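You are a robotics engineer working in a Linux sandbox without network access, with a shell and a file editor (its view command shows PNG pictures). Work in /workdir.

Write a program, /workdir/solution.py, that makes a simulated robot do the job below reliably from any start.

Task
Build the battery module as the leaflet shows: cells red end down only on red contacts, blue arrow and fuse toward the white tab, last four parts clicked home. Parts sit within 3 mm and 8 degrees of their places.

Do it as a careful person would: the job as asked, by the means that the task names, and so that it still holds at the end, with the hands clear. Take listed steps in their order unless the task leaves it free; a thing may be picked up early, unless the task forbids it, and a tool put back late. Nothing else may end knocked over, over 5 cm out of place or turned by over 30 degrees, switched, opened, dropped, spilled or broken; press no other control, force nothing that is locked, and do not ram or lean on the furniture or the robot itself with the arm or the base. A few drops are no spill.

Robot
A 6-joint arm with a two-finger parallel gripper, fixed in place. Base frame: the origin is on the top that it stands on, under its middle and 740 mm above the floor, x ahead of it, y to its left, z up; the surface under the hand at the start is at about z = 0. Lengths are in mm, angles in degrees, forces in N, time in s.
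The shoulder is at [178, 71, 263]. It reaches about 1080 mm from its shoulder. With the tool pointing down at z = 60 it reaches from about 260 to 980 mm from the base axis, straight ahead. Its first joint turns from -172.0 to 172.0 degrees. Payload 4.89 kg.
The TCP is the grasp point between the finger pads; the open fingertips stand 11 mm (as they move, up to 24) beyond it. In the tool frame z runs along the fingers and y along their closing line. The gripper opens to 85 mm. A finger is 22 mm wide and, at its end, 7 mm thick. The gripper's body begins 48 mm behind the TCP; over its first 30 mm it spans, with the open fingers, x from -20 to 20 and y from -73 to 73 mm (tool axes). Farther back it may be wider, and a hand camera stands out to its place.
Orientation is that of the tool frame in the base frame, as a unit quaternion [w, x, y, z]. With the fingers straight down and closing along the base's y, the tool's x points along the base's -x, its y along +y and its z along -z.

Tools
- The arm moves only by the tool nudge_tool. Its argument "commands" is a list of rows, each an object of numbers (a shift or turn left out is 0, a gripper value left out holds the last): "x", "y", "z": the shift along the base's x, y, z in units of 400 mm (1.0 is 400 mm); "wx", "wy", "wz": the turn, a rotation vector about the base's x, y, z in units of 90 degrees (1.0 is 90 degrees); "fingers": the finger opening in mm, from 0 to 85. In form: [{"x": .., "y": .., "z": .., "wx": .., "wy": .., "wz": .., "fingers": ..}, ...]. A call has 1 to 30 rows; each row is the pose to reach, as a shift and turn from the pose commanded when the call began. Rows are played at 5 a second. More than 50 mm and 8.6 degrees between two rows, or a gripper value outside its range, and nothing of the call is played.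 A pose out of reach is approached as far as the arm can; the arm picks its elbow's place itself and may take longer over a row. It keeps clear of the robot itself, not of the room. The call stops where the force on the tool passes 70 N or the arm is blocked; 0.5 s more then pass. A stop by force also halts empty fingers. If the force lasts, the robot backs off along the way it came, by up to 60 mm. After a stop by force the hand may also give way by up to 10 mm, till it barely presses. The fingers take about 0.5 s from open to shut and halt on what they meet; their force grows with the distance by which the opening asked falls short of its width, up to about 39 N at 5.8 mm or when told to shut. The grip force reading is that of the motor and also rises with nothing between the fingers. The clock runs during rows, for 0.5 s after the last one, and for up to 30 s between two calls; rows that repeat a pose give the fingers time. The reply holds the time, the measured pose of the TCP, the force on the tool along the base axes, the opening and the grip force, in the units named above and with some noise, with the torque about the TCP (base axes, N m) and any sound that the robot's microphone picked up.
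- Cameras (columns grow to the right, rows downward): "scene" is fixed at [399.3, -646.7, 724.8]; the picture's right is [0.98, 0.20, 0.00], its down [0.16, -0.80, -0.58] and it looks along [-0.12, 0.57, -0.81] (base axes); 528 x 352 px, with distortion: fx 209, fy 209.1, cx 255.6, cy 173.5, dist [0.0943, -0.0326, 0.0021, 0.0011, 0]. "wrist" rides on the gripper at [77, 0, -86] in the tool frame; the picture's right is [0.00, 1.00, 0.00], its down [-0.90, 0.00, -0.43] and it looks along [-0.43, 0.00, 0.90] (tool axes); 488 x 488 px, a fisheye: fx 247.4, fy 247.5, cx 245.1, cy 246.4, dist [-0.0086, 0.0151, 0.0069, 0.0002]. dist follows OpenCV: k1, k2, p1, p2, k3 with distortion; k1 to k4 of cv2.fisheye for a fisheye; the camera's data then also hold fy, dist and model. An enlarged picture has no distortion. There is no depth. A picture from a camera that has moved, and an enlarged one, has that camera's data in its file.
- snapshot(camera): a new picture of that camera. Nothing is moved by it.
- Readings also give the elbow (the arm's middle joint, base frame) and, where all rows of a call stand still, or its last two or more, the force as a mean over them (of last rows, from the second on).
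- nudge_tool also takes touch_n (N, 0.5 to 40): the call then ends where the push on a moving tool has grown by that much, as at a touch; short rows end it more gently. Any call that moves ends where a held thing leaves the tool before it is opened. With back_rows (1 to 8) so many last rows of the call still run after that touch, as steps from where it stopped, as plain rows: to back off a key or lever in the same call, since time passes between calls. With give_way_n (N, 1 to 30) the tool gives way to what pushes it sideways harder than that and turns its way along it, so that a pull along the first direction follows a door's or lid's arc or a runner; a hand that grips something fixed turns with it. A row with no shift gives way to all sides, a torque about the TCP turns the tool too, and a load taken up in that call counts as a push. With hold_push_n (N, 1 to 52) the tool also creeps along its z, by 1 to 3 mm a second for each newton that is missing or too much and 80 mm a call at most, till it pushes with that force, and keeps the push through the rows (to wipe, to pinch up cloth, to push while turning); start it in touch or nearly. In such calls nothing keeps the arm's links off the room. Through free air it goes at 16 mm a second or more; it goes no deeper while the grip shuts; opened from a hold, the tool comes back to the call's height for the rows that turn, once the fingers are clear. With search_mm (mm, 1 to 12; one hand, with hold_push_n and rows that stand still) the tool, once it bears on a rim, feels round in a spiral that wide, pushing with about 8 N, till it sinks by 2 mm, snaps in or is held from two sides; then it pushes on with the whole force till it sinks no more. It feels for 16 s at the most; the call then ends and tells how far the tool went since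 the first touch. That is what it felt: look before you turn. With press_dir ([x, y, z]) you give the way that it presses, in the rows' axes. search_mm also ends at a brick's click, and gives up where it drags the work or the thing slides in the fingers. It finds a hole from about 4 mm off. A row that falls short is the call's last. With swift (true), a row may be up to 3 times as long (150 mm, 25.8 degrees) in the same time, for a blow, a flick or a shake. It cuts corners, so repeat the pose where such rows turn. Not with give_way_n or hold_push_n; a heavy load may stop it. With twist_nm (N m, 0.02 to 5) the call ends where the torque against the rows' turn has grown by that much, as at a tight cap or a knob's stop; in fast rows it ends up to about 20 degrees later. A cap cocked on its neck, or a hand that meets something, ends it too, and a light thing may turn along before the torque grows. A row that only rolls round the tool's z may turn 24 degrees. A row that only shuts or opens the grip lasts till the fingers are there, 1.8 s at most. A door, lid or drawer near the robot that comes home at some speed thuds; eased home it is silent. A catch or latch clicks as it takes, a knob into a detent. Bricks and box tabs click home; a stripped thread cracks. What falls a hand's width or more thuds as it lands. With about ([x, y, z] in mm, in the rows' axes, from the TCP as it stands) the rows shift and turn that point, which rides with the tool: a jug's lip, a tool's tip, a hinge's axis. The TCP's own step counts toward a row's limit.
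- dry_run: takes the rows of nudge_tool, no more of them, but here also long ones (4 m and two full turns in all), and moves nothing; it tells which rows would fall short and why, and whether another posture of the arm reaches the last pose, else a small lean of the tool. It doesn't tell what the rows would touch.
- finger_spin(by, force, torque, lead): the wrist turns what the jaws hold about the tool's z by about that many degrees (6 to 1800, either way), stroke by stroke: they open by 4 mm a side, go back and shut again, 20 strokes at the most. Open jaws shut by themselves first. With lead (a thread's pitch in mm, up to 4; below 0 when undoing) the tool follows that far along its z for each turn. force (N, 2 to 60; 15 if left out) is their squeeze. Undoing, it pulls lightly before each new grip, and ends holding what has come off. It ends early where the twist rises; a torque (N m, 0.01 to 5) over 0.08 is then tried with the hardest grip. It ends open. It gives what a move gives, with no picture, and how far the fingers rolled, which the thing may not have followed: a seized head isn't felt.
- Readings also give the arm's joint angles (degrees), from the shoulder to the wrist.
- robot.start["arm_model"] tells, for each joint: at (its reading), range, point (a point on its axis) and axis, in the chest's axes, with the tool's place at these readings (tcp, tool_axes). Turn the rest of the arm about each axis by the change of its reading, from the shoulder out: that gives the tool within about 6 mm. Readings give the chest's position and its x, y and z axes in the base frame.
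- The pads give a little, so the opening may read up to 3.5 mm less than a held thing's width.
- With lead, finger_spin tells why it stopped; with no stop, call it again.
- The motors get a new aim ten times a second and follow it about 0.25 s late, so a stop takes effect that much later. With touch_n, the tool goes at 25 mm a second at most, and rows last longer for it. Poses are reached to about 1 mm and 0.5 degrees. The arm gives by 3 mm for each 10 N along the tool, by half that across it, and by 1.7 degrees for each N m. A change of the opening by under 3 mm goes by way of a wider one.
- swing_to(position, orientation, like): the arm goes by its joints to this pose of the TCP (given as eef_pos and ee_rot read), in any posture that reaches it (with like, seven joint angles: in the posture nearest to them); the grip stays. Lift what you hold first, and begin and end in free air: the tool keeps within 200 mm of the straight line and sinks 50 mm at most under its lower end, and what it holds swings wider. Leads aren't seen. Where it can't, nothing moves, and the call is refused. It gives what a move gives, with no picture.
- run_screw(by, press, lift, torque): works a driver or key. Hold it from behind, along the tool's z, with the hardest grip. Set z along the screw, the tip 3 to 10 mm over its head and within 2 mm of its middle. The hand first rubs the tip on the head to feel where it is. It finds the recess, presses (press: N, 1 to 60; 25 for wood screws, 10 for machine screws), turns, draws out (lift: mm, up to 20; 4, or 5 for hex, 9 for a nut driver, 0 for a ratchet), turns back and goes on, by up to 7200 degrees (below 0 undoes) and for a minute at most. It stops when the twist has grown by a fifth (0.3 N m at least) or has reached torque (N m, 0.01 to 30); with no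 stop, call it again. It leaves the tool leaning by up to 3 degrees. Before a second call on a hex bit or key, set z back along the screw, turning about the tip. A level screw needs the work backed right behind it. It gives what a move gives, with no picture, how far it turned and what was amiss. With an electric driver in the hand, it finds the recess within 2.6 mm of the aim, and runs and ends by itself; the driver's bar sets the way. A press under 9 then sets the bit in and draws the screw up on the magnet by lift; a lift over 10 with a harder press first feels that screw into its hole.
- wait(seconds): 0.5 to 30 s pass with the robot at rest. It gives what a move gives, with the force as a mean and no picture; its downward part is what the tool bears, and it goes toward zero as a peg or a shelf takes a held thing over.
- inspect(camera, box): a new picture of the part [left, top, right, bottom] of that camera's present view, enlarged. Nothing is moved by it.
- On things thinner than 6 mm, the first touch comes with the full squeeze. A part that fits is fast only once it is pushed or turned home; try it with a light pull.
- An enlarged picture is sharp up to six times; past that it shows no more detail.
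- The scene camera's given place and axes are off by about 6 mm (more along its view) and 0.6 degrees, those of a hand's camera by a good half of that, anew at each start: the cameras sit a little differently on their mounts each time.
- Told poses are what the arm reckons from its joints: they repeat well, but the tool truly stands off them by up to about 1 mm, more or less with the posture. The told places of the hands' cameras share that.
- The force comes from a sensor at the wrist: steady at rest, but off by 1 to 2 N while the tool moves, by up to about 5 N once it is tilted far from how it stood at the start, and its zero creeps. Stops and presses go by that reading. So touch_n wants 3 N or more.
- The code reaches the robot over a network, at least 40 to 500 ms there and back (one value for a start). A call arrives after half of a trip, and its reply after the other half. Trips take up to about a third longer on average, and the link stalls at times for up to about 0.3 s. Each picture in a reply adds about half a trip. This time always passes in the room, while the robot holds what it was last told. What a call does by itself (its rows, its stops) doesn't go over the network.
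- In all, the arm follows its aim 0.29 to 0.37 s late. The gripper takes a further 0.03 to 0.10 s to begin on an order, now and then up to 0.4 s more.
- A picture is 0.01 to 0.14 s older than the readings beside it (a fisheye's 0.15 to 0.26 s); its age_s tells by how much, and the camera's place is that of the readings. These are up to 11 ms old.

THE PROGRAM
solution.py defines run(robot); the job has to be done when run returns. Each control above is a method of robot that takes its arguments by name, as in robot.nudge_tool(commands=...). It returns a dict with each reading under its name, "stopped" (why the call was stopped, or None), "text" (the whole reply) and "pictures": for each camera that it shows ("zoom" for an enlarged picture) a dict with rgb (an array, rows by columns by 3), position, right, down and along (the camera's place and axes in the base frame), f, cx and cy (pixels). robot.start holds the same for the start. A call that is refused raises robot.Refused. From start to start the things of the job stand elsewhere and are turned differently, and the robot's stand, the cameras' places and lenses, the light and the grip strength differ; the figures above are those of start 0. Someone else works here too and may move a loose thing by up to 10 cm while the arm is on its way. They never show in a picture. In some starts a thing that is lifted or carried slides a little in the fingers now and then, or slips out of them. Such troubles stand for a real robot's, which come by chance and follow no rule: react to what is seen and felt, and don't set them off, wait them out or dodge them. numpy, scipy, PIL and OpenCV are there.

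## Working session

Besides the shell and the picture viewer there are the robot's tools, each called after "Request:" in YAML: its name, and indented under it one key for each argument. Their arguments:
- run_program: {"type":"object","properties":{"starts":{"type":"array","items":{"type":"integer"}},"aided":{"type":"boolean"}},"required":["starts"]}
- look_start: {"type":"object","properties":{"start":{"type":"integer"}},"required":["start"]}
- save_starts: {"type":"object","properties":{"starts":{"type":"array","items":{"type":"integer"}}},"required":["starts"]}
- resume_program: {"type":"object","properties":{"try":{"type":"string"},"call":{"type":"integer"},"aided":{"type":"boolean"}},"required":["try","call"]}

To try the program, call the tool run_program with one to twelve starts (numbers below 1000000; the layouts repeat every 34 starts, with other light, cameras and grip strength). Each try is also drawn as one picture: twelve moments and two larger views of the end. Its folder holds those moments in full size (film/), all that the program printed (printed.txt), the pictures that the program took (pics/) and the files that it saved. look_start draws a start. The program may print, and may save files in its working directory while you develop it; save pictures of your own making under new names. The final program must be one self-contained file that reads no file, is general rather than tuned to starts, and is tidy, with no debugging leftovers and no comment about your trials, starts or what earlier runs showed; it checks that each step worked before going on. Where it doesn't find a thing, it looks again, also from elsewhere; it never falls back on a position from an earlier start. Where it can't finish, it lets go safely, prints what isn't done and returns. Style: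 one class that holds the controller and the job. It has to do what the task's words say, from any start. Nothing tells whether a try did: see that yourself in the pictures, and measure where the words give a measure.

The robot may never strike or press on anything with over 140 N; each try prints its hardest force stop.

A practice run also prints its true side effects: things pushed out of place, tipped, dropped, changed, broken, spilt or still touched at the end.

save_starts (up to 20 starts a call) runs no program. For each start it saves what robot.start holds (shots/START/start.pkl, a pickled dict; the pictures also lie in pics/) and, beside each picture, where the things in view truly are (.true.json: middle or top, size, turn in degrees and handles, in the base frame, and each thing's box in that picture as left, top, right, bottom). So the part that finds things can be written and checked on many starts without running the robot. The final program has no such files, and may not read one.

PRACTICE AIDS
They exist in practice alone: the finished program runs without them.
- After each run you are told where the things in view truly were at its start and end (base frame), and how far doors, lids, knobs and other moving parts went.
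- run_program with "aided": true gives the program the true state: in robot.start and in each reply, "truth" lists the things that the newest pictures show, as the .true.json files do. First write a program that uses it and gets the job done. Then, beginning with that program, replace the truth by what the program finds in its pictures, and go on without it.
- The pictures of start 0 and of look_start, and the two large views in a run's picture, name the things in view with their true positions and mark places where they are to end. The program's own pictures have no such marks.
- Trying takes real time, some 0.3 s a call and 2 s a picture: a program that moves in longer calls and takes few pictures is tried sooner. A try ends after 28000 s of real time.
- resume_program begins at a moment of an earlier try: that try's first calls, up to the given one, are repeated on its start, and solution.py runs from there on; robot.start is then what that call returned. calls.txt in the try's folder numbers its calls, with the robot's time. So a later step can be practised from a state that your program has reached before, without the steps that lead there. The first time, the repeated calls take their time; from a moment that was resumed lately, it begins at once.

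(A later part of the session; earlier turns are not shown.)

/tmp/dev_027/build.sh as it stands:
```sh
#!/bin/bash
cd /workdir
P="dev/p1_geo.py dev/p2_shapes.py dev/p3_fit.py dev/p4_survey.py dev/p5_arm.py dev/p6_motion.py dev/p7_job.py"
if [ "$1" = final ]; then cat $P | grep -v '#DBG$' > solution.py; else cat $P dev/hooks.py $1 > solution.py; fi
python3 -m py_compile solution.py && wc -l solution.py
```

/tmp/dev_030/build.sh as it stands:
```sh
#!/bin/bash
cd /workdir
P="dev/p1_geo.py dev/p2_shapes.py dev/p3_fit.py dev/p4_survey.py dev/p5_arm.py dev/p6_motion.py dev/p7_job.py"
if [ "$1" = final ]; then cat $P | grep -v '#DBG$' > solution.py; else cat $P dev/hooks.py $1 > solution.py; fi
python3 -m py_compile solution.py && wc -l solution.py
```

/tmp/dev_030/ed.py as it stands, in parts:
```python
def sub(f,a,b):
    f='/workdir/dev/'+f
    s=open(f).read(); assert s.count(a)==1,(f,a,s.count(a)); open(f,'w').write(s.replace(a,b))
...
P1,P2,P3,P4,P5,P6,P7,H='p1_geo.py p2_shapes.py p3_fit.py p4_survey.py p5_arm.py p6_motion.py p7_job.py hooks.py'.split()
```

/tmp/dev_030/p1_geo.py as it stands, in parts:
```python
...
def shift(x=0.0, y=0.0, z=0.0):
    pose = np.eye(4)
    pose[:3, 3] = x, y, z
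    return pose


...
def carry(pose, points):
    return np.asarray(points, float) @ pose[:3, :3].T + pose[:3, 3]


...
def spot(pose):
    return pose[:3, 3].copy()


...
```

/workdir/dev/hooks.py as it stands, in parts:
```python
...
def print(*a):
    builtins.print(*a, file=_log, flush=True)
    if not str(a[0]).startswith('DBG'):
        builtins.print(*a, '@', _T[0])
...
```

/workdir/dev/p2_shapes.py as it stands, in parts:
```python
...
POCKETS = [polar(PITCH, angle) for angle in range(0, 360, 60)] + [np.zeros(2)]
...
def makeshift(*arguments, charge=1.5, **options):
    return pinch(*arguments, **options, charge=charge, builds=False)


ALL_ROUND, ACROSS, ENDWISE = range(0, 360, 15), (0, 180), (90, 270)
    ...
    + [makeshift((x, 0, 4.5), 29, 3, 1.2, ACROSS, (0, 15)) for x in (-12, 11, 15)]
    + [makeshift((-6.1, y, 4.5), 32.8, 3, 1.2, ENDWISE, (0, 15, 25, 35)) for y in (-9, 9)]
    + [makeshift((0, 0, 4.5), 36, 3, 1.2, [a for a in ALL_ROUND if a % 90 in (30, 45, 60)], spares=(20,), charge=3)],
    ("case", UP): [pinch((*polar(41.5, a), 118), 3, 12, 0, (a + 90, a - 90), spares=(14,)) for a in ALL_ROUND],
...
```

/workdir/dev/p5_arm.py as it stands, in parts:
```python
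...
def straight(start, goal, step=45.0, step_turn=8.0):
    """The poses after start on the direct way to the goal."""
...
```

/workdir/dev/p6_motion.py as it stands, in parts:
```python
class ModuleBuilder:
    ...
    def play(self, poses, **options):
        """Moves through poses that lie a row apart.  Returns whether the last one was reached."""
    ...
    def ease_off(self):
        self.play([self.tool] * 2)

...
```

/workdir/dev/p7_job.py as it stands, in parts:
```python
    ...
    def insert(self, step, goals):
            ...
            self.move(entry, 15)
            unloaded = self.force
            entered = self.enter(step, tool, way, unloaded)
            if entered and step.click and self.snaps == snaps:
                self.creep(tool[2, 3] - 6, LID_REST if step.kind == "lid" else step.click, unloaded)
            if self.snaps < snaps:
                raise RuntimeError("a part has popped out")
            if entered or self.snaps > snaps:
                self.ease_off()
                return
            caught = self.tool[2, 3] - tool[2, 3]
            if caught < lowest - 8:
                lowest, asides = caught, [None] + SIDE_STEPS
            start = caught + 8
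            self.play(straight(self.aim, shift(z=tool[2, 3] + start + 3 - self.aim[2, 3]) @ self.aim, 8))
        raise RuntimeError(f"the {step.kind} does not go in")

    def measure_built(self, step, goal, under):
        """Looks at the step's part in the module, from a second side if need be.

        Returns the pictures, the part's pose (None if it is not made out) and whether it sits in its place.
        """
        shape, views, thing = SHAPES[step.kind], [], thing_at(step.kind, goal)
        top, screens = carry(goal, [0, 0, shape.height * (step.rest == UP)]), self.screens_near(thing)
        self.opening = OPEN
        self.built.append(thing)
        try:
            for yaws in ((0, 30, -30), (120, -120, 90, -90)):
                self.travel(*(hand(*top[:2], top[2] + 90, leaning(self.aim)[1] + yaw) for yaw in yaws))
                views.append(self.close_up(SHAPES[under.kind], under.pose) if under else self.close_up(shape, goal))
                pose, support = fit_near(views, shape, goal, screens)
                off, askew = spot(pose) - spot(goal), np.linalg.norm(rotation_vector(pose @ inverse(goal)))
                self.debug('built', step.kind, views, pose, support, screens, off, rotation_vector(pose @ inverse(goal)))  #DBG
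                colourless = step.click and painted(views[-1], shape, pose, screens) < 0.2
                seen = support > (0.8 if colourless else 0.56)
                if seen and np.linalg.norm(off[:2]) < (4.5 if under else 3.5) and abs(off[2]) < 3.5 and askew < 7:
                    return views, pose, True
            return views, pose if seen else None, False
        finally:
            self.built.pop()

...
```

```bash
cd /workdir && cat dev/p3_fit.py; cat dev/t_tol2.py; cat dev/ed.py
```

```text
# ---------------------------------------------------------------- pictures

def camera_pose(picture):
    axes = np.column_stack([picture["right"], picture["down"], picture["along"]])
    pose = shift(*picture["position"])
    pose[:3, :3] = Rotation.from_matrix(axes).as_matrix()
    return pose


def make_view(picture, mount_error=np.eye(4)):
    return Record(rgb=np.asarray(picture["rgb"]), pose=camera_pose(picture) @ mount_error,
                  focal=np.array([picture["f"], picture.get("fy", picture["f"])]),
                  centre=np.array([picture["cx"], picture["cy"]]),
                  fisheye=picture["dist"] if picture.get("model") == "fisheye" else None,
                  slopes={}, classes={}, screens=[])


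def to_pixels(view, points):
    """Pixels of points given in the camera's own frame.  An enlarged picture has no fisheye coefficients."""
    side, depth = points[..., :2], points[..., 2:]
    if view.fisheye is None:
        flat = side / np.maximum(depth, 1e-3)
    else:
        off = np.linalg.norm(side, axis=-1, keepdims=True)
        angle = np.arctan2(off, depth)
        flat = side / np.maximum(off, 1e-9) * angle * np.polyval([*view.fisheye[::-1], 1.0], angle ** 2)
    return flat * view.focal + view.centre


def project(view, points):
    return to_pixels(view, carry(inverse(view.pose), points))


def sample(image, pixels):
    """The image's values at the pixels; zero outside of it."""
    flat = np.clip(pixels, -9.0, 9999.0).reshape(-1, 2).astype(np.float32)
    grid = np.zeros((-(-len(flat) // 1000) * 1000, 2), np.float32)
    grid[:len(flat)] = flat
    values = cv2.remap(image, grid.reshape(-1, 1000, 2), None, cv2.INTER_LINEAR)
    return values.reshape(len(grid), -1)[:len(flat)].reshape(pixels.shape[:-1] + image.shape[2:])


def within(view, pixels, margin=3):
    return np.all((pixels > margin) & (pixels < np.array(view.rgb.shape[1::-1]) - 1 - margin), axis=-1)


def slopes(view, blur):
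    """The colour structure tensor (xx, xy, yy) of a picture, blurred by so many pixels."""
    blur = round(max(blur, 1.3) * 2) / 2
    if blur not in view.slopes:
        rgb = (view.rgb.astype(np.float32) / 255.0) ** 0.75
        colours = np.dstack([rgb.mean(axis=2), rgb[..., 0] - rgb[..., 1], rgb[..., 2] - rgb[..., 1]])
        colours = cv2.GaussianBlur(colours, (0, 0), blur) * float(2.5 * np.hypot(blur, 1.0) / 8.0)
        dx, dy = cv2.Sobel(colours, cv2.CV_32F, 1, 0), cv2.Sobel(colours, cv2.CV_32F, 0, 1)
        view.slopes[blur] = np.dstack([(dx * dx).sum(2), (dx * dy).sum(2), (dy * dy).sum(2)]).astype(np.float32)
    return view.slopes[blur]


def contrast(tensor, pixels, normals):
    """The size of the colour step across the given normals, less the step along them."""
    t = sample(tensor, pixels)
    x, y = normals[..., 0], normals[..., 1]
    return np.sqrt(np.maximum((t[..., 0] - t[..., 2]) * (x * x - y * y) + 4 * t[..., 1] * x * y, 0.0))


# ---------------------------------------------------------------- fitting shapes to edges

FINE = (1.5, 1.2, 0.8, 0.8)  # how far a fit from a close guess looks for edges, round by round


def blocked(solid, points, eye):
    """Whether the convex solid lies between each point and the eye."""
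    start, end = points @ solid.normals.T - solid.offsets + 0.15, solid.normals @ eye - solid.offsets + 0.15
    with np.errstate(divide="ignore", invalid="ignore"):
        cut = start / (start - end)
    enter = np.where(start > 0, np.where(end < 0, cut, np.inf), 0.0).max(axis=1)
    leave = np.where((start <= 0) & (end > 0), cut, 1.0).min(axis=1)
    return enter < leave


def hidden(points, eye, screens):
    """Whether one of the screens, each a pose and its solids, lies between each point and the eye."""
    covered = np.zeros(len(points), bool)
    for pose, solids in screens:
        back = inverse(pose)
        for solid in solids:
            covered |= blocked(solid, carry(back, points), carry(back, eye))
    return covered


def along_lines(starts, ends, spacing):
    counts = np.maximum(np.round(np.linalg.norm(ends - starts, axis=1) / spacing), 1).astype(int)
    line = np.repeat(np.arange(len(starts)), counts)
    share = np.concatenate([(np.arange(n) + 0.5) / n for n in counts])[:, None]
    return starts[line] + share * (ends - starts)[line], unit(ends - starts)[line]


def visible_edges(shape, eye, screens=()):
    """Points and directions on the shape's edges that the eye sees, all in the shape's frame."""
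    starts, ends = [], []
    for solid in shape.solids:
        if solid.drawn:
            facing = solid.normals @ eye > solid.offsets
            sides, top, bottom = facing[:-2], facing[-2], facing[-1]
            corners = sides != np.roll(sides, 1) if solid.round else sides | np.roll(sides, 1)
            for ring, shown in ((solid.upper, sides | top), (solid.lower, sides | bottom)):
                starts.append(ring[shown])
                ends.append(np.roll(ring, -1, axis=0)[shown])
            if solid.upper[0, 2] - solid.lower[0, 2] > 4:
                starts.append(solid.lower[corners])
                ends.append(solid.upper[corners])
    for mark in shape.marks:
        starts.append(mark)
        ends.append(np.roll(mark, -1, axis=0))
    points, directions = along_lines(np.vstack(starts), np.vstack(ends), shape.spacing)
    seen = ~hidden(points, eye, ((np.eye(4), shape.solids), *screens))
    return points[seen], directions[seen]


def outline(view, shape, pose, screens=()):
    """The shape's edge points in a picture: in its frame, as pixels, their normals, and pixels per mm."""
    back = inverse(pose)
    points, directions = visible_edges(shape, carry(back, spot(view.pose)), [(back @ p, s) for p, s in screens])
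    pixels = project(view, carry(pose, points))
    run = project(view, carry(pose, points + 0.1 * directions)) - pixels
    scale = view.focal[0] / np.linalg.norm(carry(pose, [0, 0, shape.height / 2]) - spot(view.pose))
    keep = within(view, pixels) & (np.linalg.norm(run, axis=1) > 0.02 * scale)
    return points[keep], pixels[keep], unit(run[keep])[:, ::-1] * [1, -1], scale


def nearest_edges(view, pixels, normals, reach, blur):
    """How far along each normal the best edge lies, in pixels, and how clear it is (0 to 1)."""
    steps = np.linspace(-reach, reach, 21)
    profile = contrast(slopes(view, blur), pixels[:, None] + steps[:, None] * normals[:, None], normals[:, None])
    inner = profile[:, 1:-1]
    peaks = (inner >= profile[:, :-2]) & (inner > profile[:, 2:])
    merit = peaks * inner / (inner + 0.08) * np.exp(-(steps[1:-1] / reach) ** 2)
    best, rows = merit.argmax(axis=1) + 1, np.arange(len(pixels))
    low, mid, high = (profile[rows, best + k] for k in (-1, 0, 1))
    fine = np.clip(0.5 * (high - low) / np.maximum(2 * mid - low - high, 1e-6), -0.5, 0.5)
    return steps[best] + fine * (steps[1] - steps[0]), peaks[rows, best - 1] * mid ** 2 / (mid ** 2 + 0.04 ** 2)


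def align(views, shape, arrange, spread, reaches, screens=(), start=0.0):
    """Least squares of the shape's edges over some numbers that are zero give or take spread.

    arrange(numbers) gives the shape's pose and the cameras' poses.  Returns the numbers and the
    share of the edge points that have an edge of the picture on them.
    """
    spread = np.asarray(spread, float)
    free, numbers, support = np.flatnonzero(spread), np.zeros(len(spread)) + start, 0.0
    for reach in reaches:
        pose, cameras = arrange(numbers)
        targets = []
        for view, camera in zip(views, cameras):
            moved = Record(**{**vars(view), "pose": camera})
            points, pixels, normals, scale = outline(moved, shape, pose, [*screens, *view.screens])
            if len(points) < 8:
                return numbers, 0.0
            offset, clear = nearest_edges(view, pixels, normals, max(reach * scale, 3.0), 0.15 * reach * scale)
            targets.append((view, points, pixels + offset[:, None] * normals, normals / scale, clear))

        def misses(trial):
            pose, cameras = arrange(trial)
            return np.concatenate([np.sum((to_pixels(view, carry(inverse(camera) @ pose, points)) - goal) * normals, 1)
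                                   for (view, points, goal, normals, _), camera in zip(targets, cameras)])

        clear = np.concatenate([target[4] for target in targets])
        miss = misses(numbers)
        jacobian = np.column_stack([(misses(numbers + 0.01 * np.eye(len(spread))[k]) - miss) / 0.01 for k in free])
        step, prior = np.zeros(len(free)), np.diag(spread[free] ** -2.0)
        for width in (0.6, 0.4, 0.25, 0.2):
            weight = clear / (1 + ((miss + jacobian @ step) / (width * reach)) ** 2) ** 2 / (0.25 + 0.25 * reach) ** 2
            weighted = jacobian.T * weight
            step = -np.linalg.solve(weighted @ jacobian + prior, weighted @ miss + prior @ numbers[free])
        numbers[free] += step
        support = float(np.mean(clear * (np.abs(miss + jacobian @ step) < 0.45)))
    return numbers, support


def fit(views, shape, guess, spread, frame=None, reaches=(3, 2, 1.2, 0.8, 0.8), screens=()):
    """The pose near the guess that suits the edges best, and its support.

    spread says how far the shape may be shifted and turned along and about the frame's axes.
    """
    frame = shift(*spot(guess)) if frame is None else frame
    held = inverse(frame) @ guess
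    cameras = [view.pose for view in views]

    def arrange(numbers):
        return frame @ shift(*numbers[:3]) @ turn(*numbers[3:]) @ held, cameras

    numbers, support = align(views, shape, arrange, spread, reaches, screens)
    return arrange(numbers)[0], support


def painted(view, shape, pose, screens=(), shifts=0.0):
    """How well the shape's colours show where they belong, from 0 to 1."""
    shares = []
    for colour, points in shape.paint:
        points = carry(pose, points)
        points = points[~hidden(points, spot(view.pose), [(pose, shape.solids), *screens])]
        if len(points):
            shares.append(sample(colour_classes(view)[colour], project(view, points + shifts)).mean(axis=-1))
    return np.mean(shares, axis=0) if shares else 1.0


def lettering(view, case, z, screens):
    """How much print shows on the case's wall at this height; its highlights run lengthwise and do not count."""
    rings = np.array([circle(42.8, z + step, corners=120) for step in np.arange(-10, 10.1, 0.5)])
    middles, eye = carry(case, rings[20]), spot(view.pose)
    facing = np.sum(unit(middles - carry(case, [0, 0, z])) * unit(eye - middles), axis=1) > 0.35
    shown = facing & ~hidden(middles, eye, [*screens, *view.screens]) & within(view, project(view, middles), 30)
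    grey = sample(view.rgb.min(axis=2).astype(np.float32), project(view, carry(case, rings)))
    return np.sum(np.abs(np.diff(grey, axis=0)).mean(axis=0)[shown])


def likeness(views, shape, pose, shifts, step, screens=()):
    """How well edges and colours suit the shape at each of the shifts from the pose, which lie a step apart."""
    score = np.zeros(len(shifts))
    for view in views:
        points, _, normals, scale = outline(view, shape, pose, [*screens, *view.screens])
        if len(points):
            pixels = project(view, carry(pose, points) + shifts[:, None])
            size = contrast(slopes(view, 0.6 * step * scale), pixels, normals)
            score += np.mean(size / (size + 0.1), axis=1) + 0.3 * painted(view, shape, pose, screens, shifts[:, None])
    return score


def scan(views, shape, poses, span, step, screens=(), heights=(0.0,)):
    """The best of the poses, each tried on a grid of shifts."""
    ticks = np.arange(-span, span + step / 2, step)
    shifts = np.array(list(itertools.product(ticks, ticks, heights)))
    scores = np.array([likeness(views, shape, pose, shifts, step, screens) for pose in poses])
    number, place = np.unravel_index(scores.argmax(), scores.shape)
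    return shift(*shifts[place]) @ poses[number]


def fit_near(views, shape, goal, screens):
    """The pose and support of a shape that should be at the goal, but may have caught beside or above it."""
    starts = [scan(views, shape, [shift(z=z) @ goal], span, 1.5, screens)
              for z, span in ((0, 0), (0, 3), (6, 9), (14, 9))]
    fits = [fit(views, shape, start, [1.5, 1.5, 1.5, 1.5, 1.5, 3], screens=screens) for start in starts]
    return max(fits, key=lambda result: result[1] - 0.008 * np.linalg.norm(spot(result[0]) - spot(goal)))


def fit_in_hand(view, shape, guess, pivot):
    """The pose and support of a held shape, which may have slid along the pads and swung about the pivot's y."""
    def shown(pose):
        return len(outline(view, shape, pose, view.screens)[0])

    slides = np.array(list(itertools.product(np.arange(-12, 12.1, 0.75), (-0.8, 0.0, 0.8), np.arange(-3, 30.1, 1.5))))
    lengths, swings = np.linalg.norm(slides, axis=1), np.arange(-12, 13, 3)
    swung = [pivot @ turn(y=swing) @ inverse(pivot) @ guess for swing in swings]
    worth = np.minimum(np.array([shown(pose) for pose in swung]) / max(0.8 * shown(guess), 1), 1.0) ** 0.5
    scores = np.array([likeness([view], shape, pose, slides @ pivot[:3, :3].T, 0.75) for pose in swung])
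    scores = worth[:, None] * scores - 0.004 * (np.abs(swings)[:, None] + lengths)
    results = []
    for reach, play, charge in ((2.5, 3, 0.0), (np.inf, np.inf, 0.05)):
        near = np.where((lengths < reach) & (np.abs(swings)[:, None] <= play), scores, -1.0)
        swing, slide = np.unravel_index(near.argmax(), near.shape)
        move = shift(*(pivot[:3, :3] @ slides[slide]))
        pose, support = fit([view], shape, move @ swung[swing], [1, 1, 1, 1, 2, 1], move @ pivot, FINE)
        results.append((pose, worth[swing] * support - charge))
    return max(results, key=lambda result: result[1])


def fit_freely(views, shape, middle, screens):
    """The pose and support of a shape whose middle is within some 25 mm of this point, however it is turned."""
    fits, centring = [], shift(z=-shape.height / 2)
    for slope in np.arange(0, 181, 22.5):
        yaws = np.linspace(0, 360, max(1, round(20 * np.sin(np.radians(slope)))), endpoint=False)
        guesses = [standing(*middle, yaw) @ turn(y=slope) @ centring for yaw in yaws]
        start = scan(views, shape, guesses, 24, 4, screens, range(-20, 21, 5))
        fits.append(fit(views, shape, start, [6, 6, 6, 12, 12, 12], start @ inverse(centring),
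                        (6, 5, 4, 3, 2, 1.2, 0.8, 0.8), screens))
    return max(fits, key=lambda result: result[1] + 0.3 * painted(views[0], shape, result[0], screens))


def calibrate(views, base):
    """The error of the hand camera's mount and the base's pose, from several close views of its contacts."""
    shape, spread = SHAPES["base"], np.array([4, 4, 4, 0.6, 0.6, 0.6, 9, 9, 5])
    centres, seen = np.array([[*at, CONTACT_Z] for at in POCKETS]), []
    for view in views:
        guesses = [base @ standing(0, 0, z, yaw) for z in (-6, 0, 6) for yaw in (-6, 0, 6)]
        start = scan([view], shape, guesses, 21, 3)
        pose, support = fit([view], shape, start, [5, 5, 6, 1, 1, 5], reaches=(4, 3, 2, 1, 1))
        if support > 0.5:
            seen.append((view, project(view, carry(pose, centres))))

    def arrange(numbers):
        error = shift(*numbers[:3]) @ turn(*numbers[3:6])
        return base @ standing(*numbers[6:8], 0, numbers[8]), error

    def misses(numbers):
        pose, error = arrange(numbers)
        return np.concatenate([(to_pixels(view, carry(inverse(view.pose @ error) @ pose, centres)) - pixels).ravel()
                               for view, pixels in seen] + [numbers / spread])

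    def in_views(numbers):
        pose, error = arrange(numbers)
        return pose, [view.pose @ error for view in views]

    rough = least_squares(misses, 0 * spread).x
    numbers, support = align(views, shape, in_views, spread, (2, 1.2, 0.8, 0.8), start=rough)
    return *arrange(numbers), support
import glob,sys,ast,numpy as np,collections
np.set_printoptions(precision=1,suppress=True,linewidth=200)
acc=collections.defaultdict(list)
for f in sorted(glob.glob(sys.argv[1]+'/log.txt')):
    rows=[(int(l.split()[2]),ast.literal_eval(l[l.index('['):])) for l in open(f) if l.startswith('DBG TRUTH')]
    if not rows or rows[-1][0]!=14: continue
    r=dict((t[0],t) for t in rows[-1][1])
    yaw=r['contact base'][2]; c=np.array(r['contact base'][1][:2],float)
    a=np.radians(yaw+90); tab=np.array([np.cos(a),np.sin(a)])
    if (np.array(r['module case'][1][:2])-c)@tab>0: tab=-tab
    R=np.array([tab,[-tab[1],tab[0]]])
    cells=np.mean([t[1][:2] for t in rows[-1][1] if 'cell' in t[0]],axis=0) if sum('cell' in t[0] for t in rows[-1][1])==7 else None
    c=np.mean([c-3.5*tab,r['module case'][1][:2],r['module lid'][1][:2]],axis=0)
    out=[]
    for n in ('bus plate','spacer sleeve','guard board','retainer cap','orange fuse'):
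        d=R@(np.array(r[n][1][:2])-c)-([25,0] if 'fuse' in n else 0)
        dy=(r[n][2]-yaw+90)%180-90
        acc[n].append(d); out.append(f"{n.split()[1]} {d}"+(f" {dy:.0f}" if n in('bus plate','guard board','orange fuse') else ''))
    print(f[-11:-8],*out,'cells',None if cells is None else R@(cells-c))
for n,v in acc.items(): print(n,np.mean(v,0),np.std(v,0),'max',round(np.linalg.norm(v,axis=1).max(),1))
def sub(f,a,b):
    f='/workdir/dev/'+f
    s=open(f).read(); assert s.count(a)==1,(f,a,s.count(a)); open(f,'w').write(s.replace(a,b))
def cut(f,a,b,new):
    f='/workdir/dev/'+f
    s=open(f).read(); i=s.index(a); j=s.index(b,i) if b else len(s); open(f,'w').write(s[:i]+new+s[j:])
P1,P2,P3,P4,P5,P6,P7,H='p1_geo.py p2_shapes.py p3_fit.py p4_survey.py p5_arm.py p6_motion.py p7_job.py hooks.py'.split()
```

```bash
cd /workdir && ls runs | tail -40 | tr '\n' ' '; echo; python3 dev/t_tol2.py 'runs/033_start*'; python3 dev/t_tol2.py 'runs/032_start*'; grep -v creep runs/033_start226/log.txt | tail -60 | cut -c1-260
```

```text
028_start190 028_start195 029_start174 030_start182 031_start170 031_start196 031_start201 031_start202 031_start203 031_start205 031_start206 031_start207 031_start208 031_start209 031_start210 031_start211 032_start212 032_start213 032_start214 032_start215 032_start216 032_start217 032_start218 032_start219 032_start220 032_start221 032_start222 032_start223 033_start224 033_start225 033_start226 033_start227 033_start228 033_start229 033_start230 033_start231 033_start232 033_start233 033_start234 033_start235 
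224 plate [-0.8  0.3] 0 sleeve [-0.8  1.3] board [-0.8  0.3] 0 cap [-0.8  0.3] fuse [-0.8  0.3] 0 cells [-0.3  0. ]
225 plate [0.5 1. ] 0 sleeve [0.5 0. ] board [0.5 0. ] 1 cap [0.5 1. ] fuse [0.5 1. ] 1 cells [0.2 0.4]
226 plate [-0.7 -0.9] 0 sleeve [-2.1 -0.9] board [-1.4 -0.2] 0 cap [-0.7 -0.9] fuse [-1.7 -0.9] 0 cells [-0. -0.]
227 plate [0.2 1.7] 0 sleeve [-0.8  1.7] board [0.2 0.7] 1 cap [0.2 1.7] fuse [0.2 1.7] 0 cells [-0.3  0.2]
228 plate [-0.2 -1.3] -1 sleeve [-0.2 -1.3] board [-1.2 -1.3] -2 cap [-0.2 -1.3] fuse [-1.2 -2.3] -3 cells [ 0.1 -0.5]
229 plate [-1.2 -0.3] 0 sleeve [-1.2  0.7] board [-1.2 -0.3] 0 cap [-1.2 -0.3] fuse [-1.2 -0.3] 0 cells [-0.2 -0.3]
230 plate [ 0.2 -2. ] 0 sleeve [ 0.2 -2. ] board [-0.8 -2. ] -1 cap [ 0.2 -2. ] fuse [-0.8 -3. ] 0 cells [-0.7 -0.6]
231 plate [-1.2  0. ] 0 sleeve [-0.2  0. ] board [-1.2 -1. ] 1 cap [-1.2  0. ] fuse [-1.2 -0.4] 0 cells [-0.  -0.6]
232 plate [-0.7 -0.5] 0 sleeve [-0.7 -0.5] board [-1.4 -1.2] 0 cap [-0.7 -0.5] fuse [-1.7 -0.5] 1 cells [ 0.1 -0.3]
233 plate [0.2 1. ] 0 sleeve [-0.8  1. ] board [-0.8  0. ] 1 cap [0.2 1. ] fuse [-0.8  1. ] 0 cells None
234 plate [-1.2  0. ] 1 sleeve [-0.2 -1. ] board [-2.2  0. ] 1 cap [-1.2  0. ] fuse [-2.2 -0. ] 1 cells [ 0.1 -0.7]
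235 plate [-1.2  1. ] 0 sleeve [-0.2  1. ] board [-1.2  1. ] 0 cap [-1.2  1. ] fuse [-1.2  1. ] 0 cells [-0.3  0.1]
bus plate [-0.5 -0. ] [0.6 1. ] max 2.0
spacer sleeve [-0.5 -0. ] [0.7 1.1] max 2.3
guard board [-1.  -0.3] [0.7 0.8] max 2.2
retainer cap [-0.5 -0. ] [0.6 1. ] max 2.0
orange fuse [-1.  -0.2] [0.7 1.3] max 3.1
DBG squeeze gap 31.7 F [-0.5  0.2  0. ] off [ 0.1 -0.5  0.5]
DBG 51 t509 in hand sleeve 0.58 [ 571.4 -272.8  155.9] tilt 0.8 [-0.2 -0.8  0.9] [-0.1  1.1  0. ] | true-est [ 0.6 -0.2  1.1] tilt 1 yaw -143.0
DBG felt [ 0.2 -0.6 -1. ] [-0.2 -0.6  4.5] False
DBG 52 t520 built sleeve 0.63 [ 572.7 -273.3   97.5] tilt 0.2 [ 0.2  0.6 -0.5] [-0.2  0.1  0.1] | true-est [ 0.3 -0.7  0.5] tilt 0 yaw -143.0
DBG under bus plate 0.89 [ 0.1  0.3 -0.3] [ 0.1  1.  72.8] -0.2
DBG STEP 9 board t 520.3
DBG 53 t523 locate board 0.84 [ 712.4 -415.6   14.3] tilt 7.5 [0.43, 0.43] | true-est [ 0.6 -1.4  0.7] tilt 7 yaw -122.0
DBG grip board lean 0 room 3.0 suits True open 23
DBG 54 t526 locate board 0.81 [ 712.4 -415.7   14.5] tilt 7.4 [0.39, 0.39] | true-est [ 0.6 -1.3  0.5] tilt 7 yaw -122.0
DBG squeeze gap 13.1 F [-0.5 -0.1  0.3] off [-0.9 -1.3 -0.1]
DBG 55 t540 in hand board 0.75 [ 571.7 -273.5  154. ] tilt 0.2 [ 0.6  0.3 -0.6] [-0.3  0.1  0.4] | true-est [ 0.3 -0.5  0. ] tilt 0 yaw -45.0
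DBG felt [ 0.  -0.2  0.2] [-0.4  0.1  0.7] True
DBG 56 t551 built board 0.83 [ 573.9 -274.2  120.7] tilt 0.3 [ 1.3 -0.6 -0.1] [-0.   0.3  1. ] | true-est [ 0.1 -0.8  0.3] tilt 0 yaw -44.0
DBG under bus plate 0.78 [ 1.8 -0.4  0. ] [ 1.9  0.6 72.8] 0.3
DBG STEP 10 cap t 551.4
DBG 57 t555 locate cap 0.93 [ 765.8 -193.     8.9] tilt 0.0 [0.93] | true-est [ 1.2 -1.   0.1] tilt 0 yaw 2.0
DBG grip cap lean 0 room 2.46 suits True open 39
DBG 58 t559 locate cap 0.90 [ 765.9 -193.1    8.9] tilt 0.0 [0.9] | true-est [ 1.1 -0.9  0.1] tilt 0 yaw 2.0
DBG squeeze gap 24.8 F [-0.1  0.5  0.5] off [0.2 0.  0.1]
DBG 59 t570 in hand cap 0.88 [ 573.2 -273.2  150.9] tilt 0.6 [-0.8  0.5  1.2] [-0.  -0.7  0. ] | true-est [-0.2 -0.8  1.1] tilt 0 yaw 32.0
DBG felt [-0.3  0.1  4.6] [0.  0.4 0.6] False
DBG heard: snap 1 nudge_tool
DBG 60 t591 built cap 0.97 [ 572.6 -274.2  123.2] tilt 0.8 [-1.2  0.1  1.1] [ 0.6 -0.4 -0.1] | true-est [ 1.4 -0.8 -0.2] tilt 0 yaw 31.0
DBG under board 0.9 [-0.9  0.2 -0.1] [  0.5   0.6 110.6] 0.3
DBG STEP 11 fuse t 590.8
DBG 61 t594 locate fuse 0.81 [ 811.4 -406.3    4.5] tilt 90.0 [0.81] | true-est [ 0.6 -0.7  0.5] tilt 91 yaw -155.0
DBG grip fuse lean 30 room 1.45 suits True open 43
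DBG 62 t600 locate fuse 0.81 [ 811.5 -406.     4.5] tilt 90.0 [0.81] | true-est [ 0.5 -1.   0.5] tilt 91 yaw -155.0
DBG squeeze gap 28.8 F [-0.9  0.1  0.3] off [-0.3  0.5  0.1]
DBG 63 t614 in hand fuse 0.78 [ 553.6 -291.6  160.3] tilt 1.3 [ 1.  -0.9 -0.9] [-0.3  1.2 -0.1] | true-est [ 1.4 -0.4 -2.3] tilt 1 yaw 135.0
DBG felt [ 0.2 -0.2  7.8] [-2.5 -1.3  3.8] False
DBG heard: snap 2 nudge_tool
DBG 64 t640 built fuse 0.96 [ 555.8 -290.2  133. ] tilt 0.5 [0.4 1.5 1.9] [-0.4  0.3 -0.4] | true-est [ 0.2 -1.8  0. ] tilt 0 yaw 135.0
DBG under board 0.89 [ 0.6  1.  -0.1] [  1.1   1.5 110.5] 0.1
DBG TRUTH 12 [('green battery cell', [574.0, -276.0, 48.0], 132.0, 0), ('green battery cell', [554.0, -295.0, 48.0], -155.0, 180), ('green battery cell', [547.0, -268.0, 48.0], -91.0, 0), ('green battery cell', [580.0, -302.0, 48.0], -49.0, 0), ('green battery
DBG STEP 12 case t 640.2
DBG 65 t643 locate case 0.61 [ 665.6 -114.5   68. ] tilt 0.0 [0.38, 0.61] | true-est [ 0.4 -1.5  0. ] tilt 0 yaw 116.0
DBG grip case lean 0 room 3.0 suits True open 17
DBG 66 t646 locate case 0.57 [ 665.7 -114.6   68. ] tilt 0.0 [0.57] | true-est [ 0.3 -1.4  0. ] tilt 0 yaw 116.0
DBG squeeze gap 3.2 F [-0.1  0.6  0.5] off [-0.2 -0.4  0. ]
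DBG 67 t657 in hand case 0.59 [ 571.8 -273.2  234.4] tilt 0.3 [ 0.3 -0.8  1.8] [-0.2  0.1  0. ] | true-est [ 1.2 -0.8  1.6] tilt 0 yaw 89.0
DBG felt [ 0.6 -0.4  4.6] [-0.2  0.1 -0.1] False
DBG heard: snap 3 nudge_tool
DBG 68 t687 built case 0.69 [ 573.  -274.2   92.6] tilt 0.1 [0.5 0.4 0.6] [0.  0.1 1.8] | true-est [-0.  -0.8 -0.6] tilt 0 yaw 90.0
DBG TRUTH 13 [('green battery cell', [574.0, -275.0, 48.0], 132.0, 0), ('green battery cell', [554.0, -295.0, 48.0], -155.0, 180), ('green battery cell', [547.0, -268.0, 48.0], -91.0, 0), ('green battery cell', [580.0, -301.0, 48.0], -49.0, 0), ('green battery
DBG STEP 13 lid t 687.4
DBG 69 t692 locate lid 0.87 [ 974.2 -421.6    7. ] tilt 0.0 [0.87] | true-est [ 0.8 -1.4  0. ] tilt 0 yaw 61.0
DBG grip lid lean -25 room 3.0 suits False open 16.5
DBG 70 t694 locate lid 0.90 [ 974.2 -421.7    7. ] tilt 0.0 [0.9] | true-est [ 0.8 -1.3  0. ] tilt 0 yaw 61.0
DBG squeeze gap 5.9 F [-1.7 -0.8  0.1] off [-0.4 -0.3  0.3]
DBG 71 t720 locate lid 0.78 [ 416.5 -379.1    7. ] tilt 0.0 [0.78] | true-est [ 0.5 -0.9  0. ] tilt 0 yaw 33.0
DBG grip lid lean 0 room 3.0 suits True open 19.6
DBG 72 t723 locate lid 0.78 [ 416.5 -378.9    7. ] tilt 0.0 [0.78] | true-est [ 0.5 -1.1  0. ] tilt 0 yaw 33.0
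DBG squeeze gap 5.9 F [-0.4  0.2  0.3] off [-0.1 -0.2 -0.1]
DBG 73 t735 in hand lid 0.83 [ 572.9 -273.4  186.2] tilt 0.5 [ 0.2 -1.   0.8] [ 0.   0.2 -0.1] | true-est [ 0.1 -0.6  0.8] tilt 0 yaw 60.0
DBG felt [0.3 0.2 4. ] [0.  0.2 0.1] False
DBG 74 t752 built lid 0.82 [ 572.6 -273.9  162. ] tilt 0.1 [-0.4  0.3  0.8] [-0.1  0.   0.7] | true-est [ 0.4 -1.1  0. ] tilt 0 yaw 61.0
DBG TRUTH 14 [('green battery cell', [574.0, -275.0, 48.0], 132.0, 0), ('green battery cell', [554.0, -295.0, 48.0], -155.0, 180), ('green battery cell', [547.0, -268.0, 48.0], -91.0, 0), ('green battery cell', [580.0, -301.0, 48.0], -49.0, 0), ('green battery
DBG heard: snap 4 nudge_tool
The module is built.
```

```bash
cd /workdir && cat > /tmp/e1.py <<'EOF'
exec(open('/workdir/dev/ed.py').read())
sub(P2, """    + [makeshift((-6.1, y, 4.5), 32.8, 3, 1.2, ENDWISE, (0, 15, 25, 35)) for y in (-9, 9)]
""", """    + [makeshift((-6.1, 0, 4.5), 32.8, 3, 1.2, ENDWISE, (0, 15, 25))]
    + [makeshift((-6.1, y, 4.5), 32.8, 3, 1.2, ENDWISE, [35], charge=2) for y in (-8, 8)]
""")
sub(P3, """        results.append((pose, worth[swing] * support - charge))
    return max(results, key=lambda result: result[1])
""", """        results.append((pose, worth[swing] * support - charge))
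        if results[0][1] > 0.75:
            break
    return max(results, key=lambda result: result[1])
""")
sub(P7, """                self.ease_off()
                return
            caught""", """                self.ease_off()
                if step.on == "board" and self.snaps > snaps:
                    self.centre_stack(step)
                return
            caught""")
sub(P7, """    def measure_built(self, step, goal, under):""", """    def centre_stack(self, step):
        \"\"\"Draws the loose stack back to the base's middle, by the held part that has just snapped onto it.\"\"\"
        astray = spot(self.tool @ self.held.in_hand)[:2] - carry(self.base, step.at)[:2]
        print('DBG centre', astray, self.force)  #DBG
        if np.linalg.norm(astray) > 0.7:
            self.play(straight(self.aim, shift(*-astray) @ self.aim, 0.5) + [shift(*-astray) @ self.aim], touch_n=4.0)
            print('DBG centred', spot(self.tool @ self.held.in_hand)[:2] - carry(self.base, step.at)[:2], self.force, self.reading["stopped"])  #DBG
            self.ease_off()
            moved = shift(*(spot(self.tool @ self.held.in_hand) - spot(self.left_at))[:2])
            self.left_at = moved @ self.left_at
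            for thing in self.built[len(POCKETS):]:
                thing.pose = moved @ thing.pose

    def measure_built(self, step, goal, under):""")
EOF
python3 /tmp/e1.py && dev/build.sh && cat dev/resume.py && cat dev/p1_geo.py | sed -n 1,90p
```

```text
1926 solution.py

def restored(robot, folder, step):
    robot.start = {**robot.start, 'pictures': robot.snapshot(camera='wrist')['pictures']}
    self = ModuleBuilder(robot)
    aim = self.aim
    vars(self).update(pickle.load(open(f'/workdir/runs/{folder}/state{step:02d}.pkl', 'rb')))
    self.aim, self.steps = aim, list(STEPS[step:])
    self.set_up = self.survey
    return self
"""Builds the battery module of the leaflet with one arm and its hand camera.

Lengths are in mm, angles in degrees.  A pose is a 4 x 4 matrix.  A part's own frame has its
origin under its middle, z up and x toward the white tab, as the part sits in the module.
"""
import itertools
from collections import Counter
from types import SimpleNamespace as Record

import cv2
import numpy as np
from scipy.optimize import least_squares
from scipy.spatial.transform import Rotation


# ---------------------------------------------------------------- poses

def shift(x=0.0, y=0.0, z=0.0):
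    pose = np.eye(4)
    pose[:3, 3] = x, y, z
    return pose


def turn(x=0.0, y=0.0, z=0.0):
    """The pose of a rotation vector."""
    pose = np.eye(4)
    pose[:3, :3] = cv2.Rodrigues(np.radians([x, y, z]))[0]
    return pose


def rotation_vector(pose):
    return Rotation.from_matrix(pose[:3, :3]).as_rotvec(degrees=True)


def inverse(pose):
    back = np.eye(4)
    back[:3, :3] = pose[:3, :3].T
    back[:3, 3] = -pose[:3, :3].T @ pose[:3, 3]
    return back


def carry(pose, points):
    return np.asarray(points, float) @ pose[:3, :3].T + pose[:3, 3]


def unit(vectors):
    return vectors / np.maximum(np.linalg.norm(vectors, axis=-1, keepdims=True), 1e-9)


def bearing(vector):
    return float(np.degrees(np.arctan2(vector[1], vector[0])))


def wrap(angle):
    return (angle + 180.0) % 360.0 - 180.0


def polar(radius, angle):
    return radius * np.array([np.cos(np.radians(angle)), np.sin(np.radians(angle))])


def standing(x, y, z=0.0, yaw=0.0):
    return shift(x, y, z) @ turn(z=yaw)


def hand(x, y, z, yaw, lean=0.0):
    """A tool pose whose camera faces along yaw; a lean above 0 lowers the camera's side."""
    return standing(x, y, z, yaw) @ turn(y=180.0 - lean)


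def spot(pose):
    return pose[:3, 3].copy()


def apart(a, b):
    """The distance between two poses, seen from above."""
    return float(np.linalg.norm(a[:2, 3] - b[:2, 3]))


def tilt(pose):
    return float(np.degrees(np.arccos(np.clip(pose[2, 2], -1.0, 1.0))))


def upright(pose):
    """The pose with its z set plumb by the least turn."""
    axis = unit(np.cross(pose[:3, 2], [0.0, 0.0, 1.0]))
    level = turn(*(axis * tilt(pose))) @ pose
    level[:3, 3] = pose[:3, 3]
    return level
```

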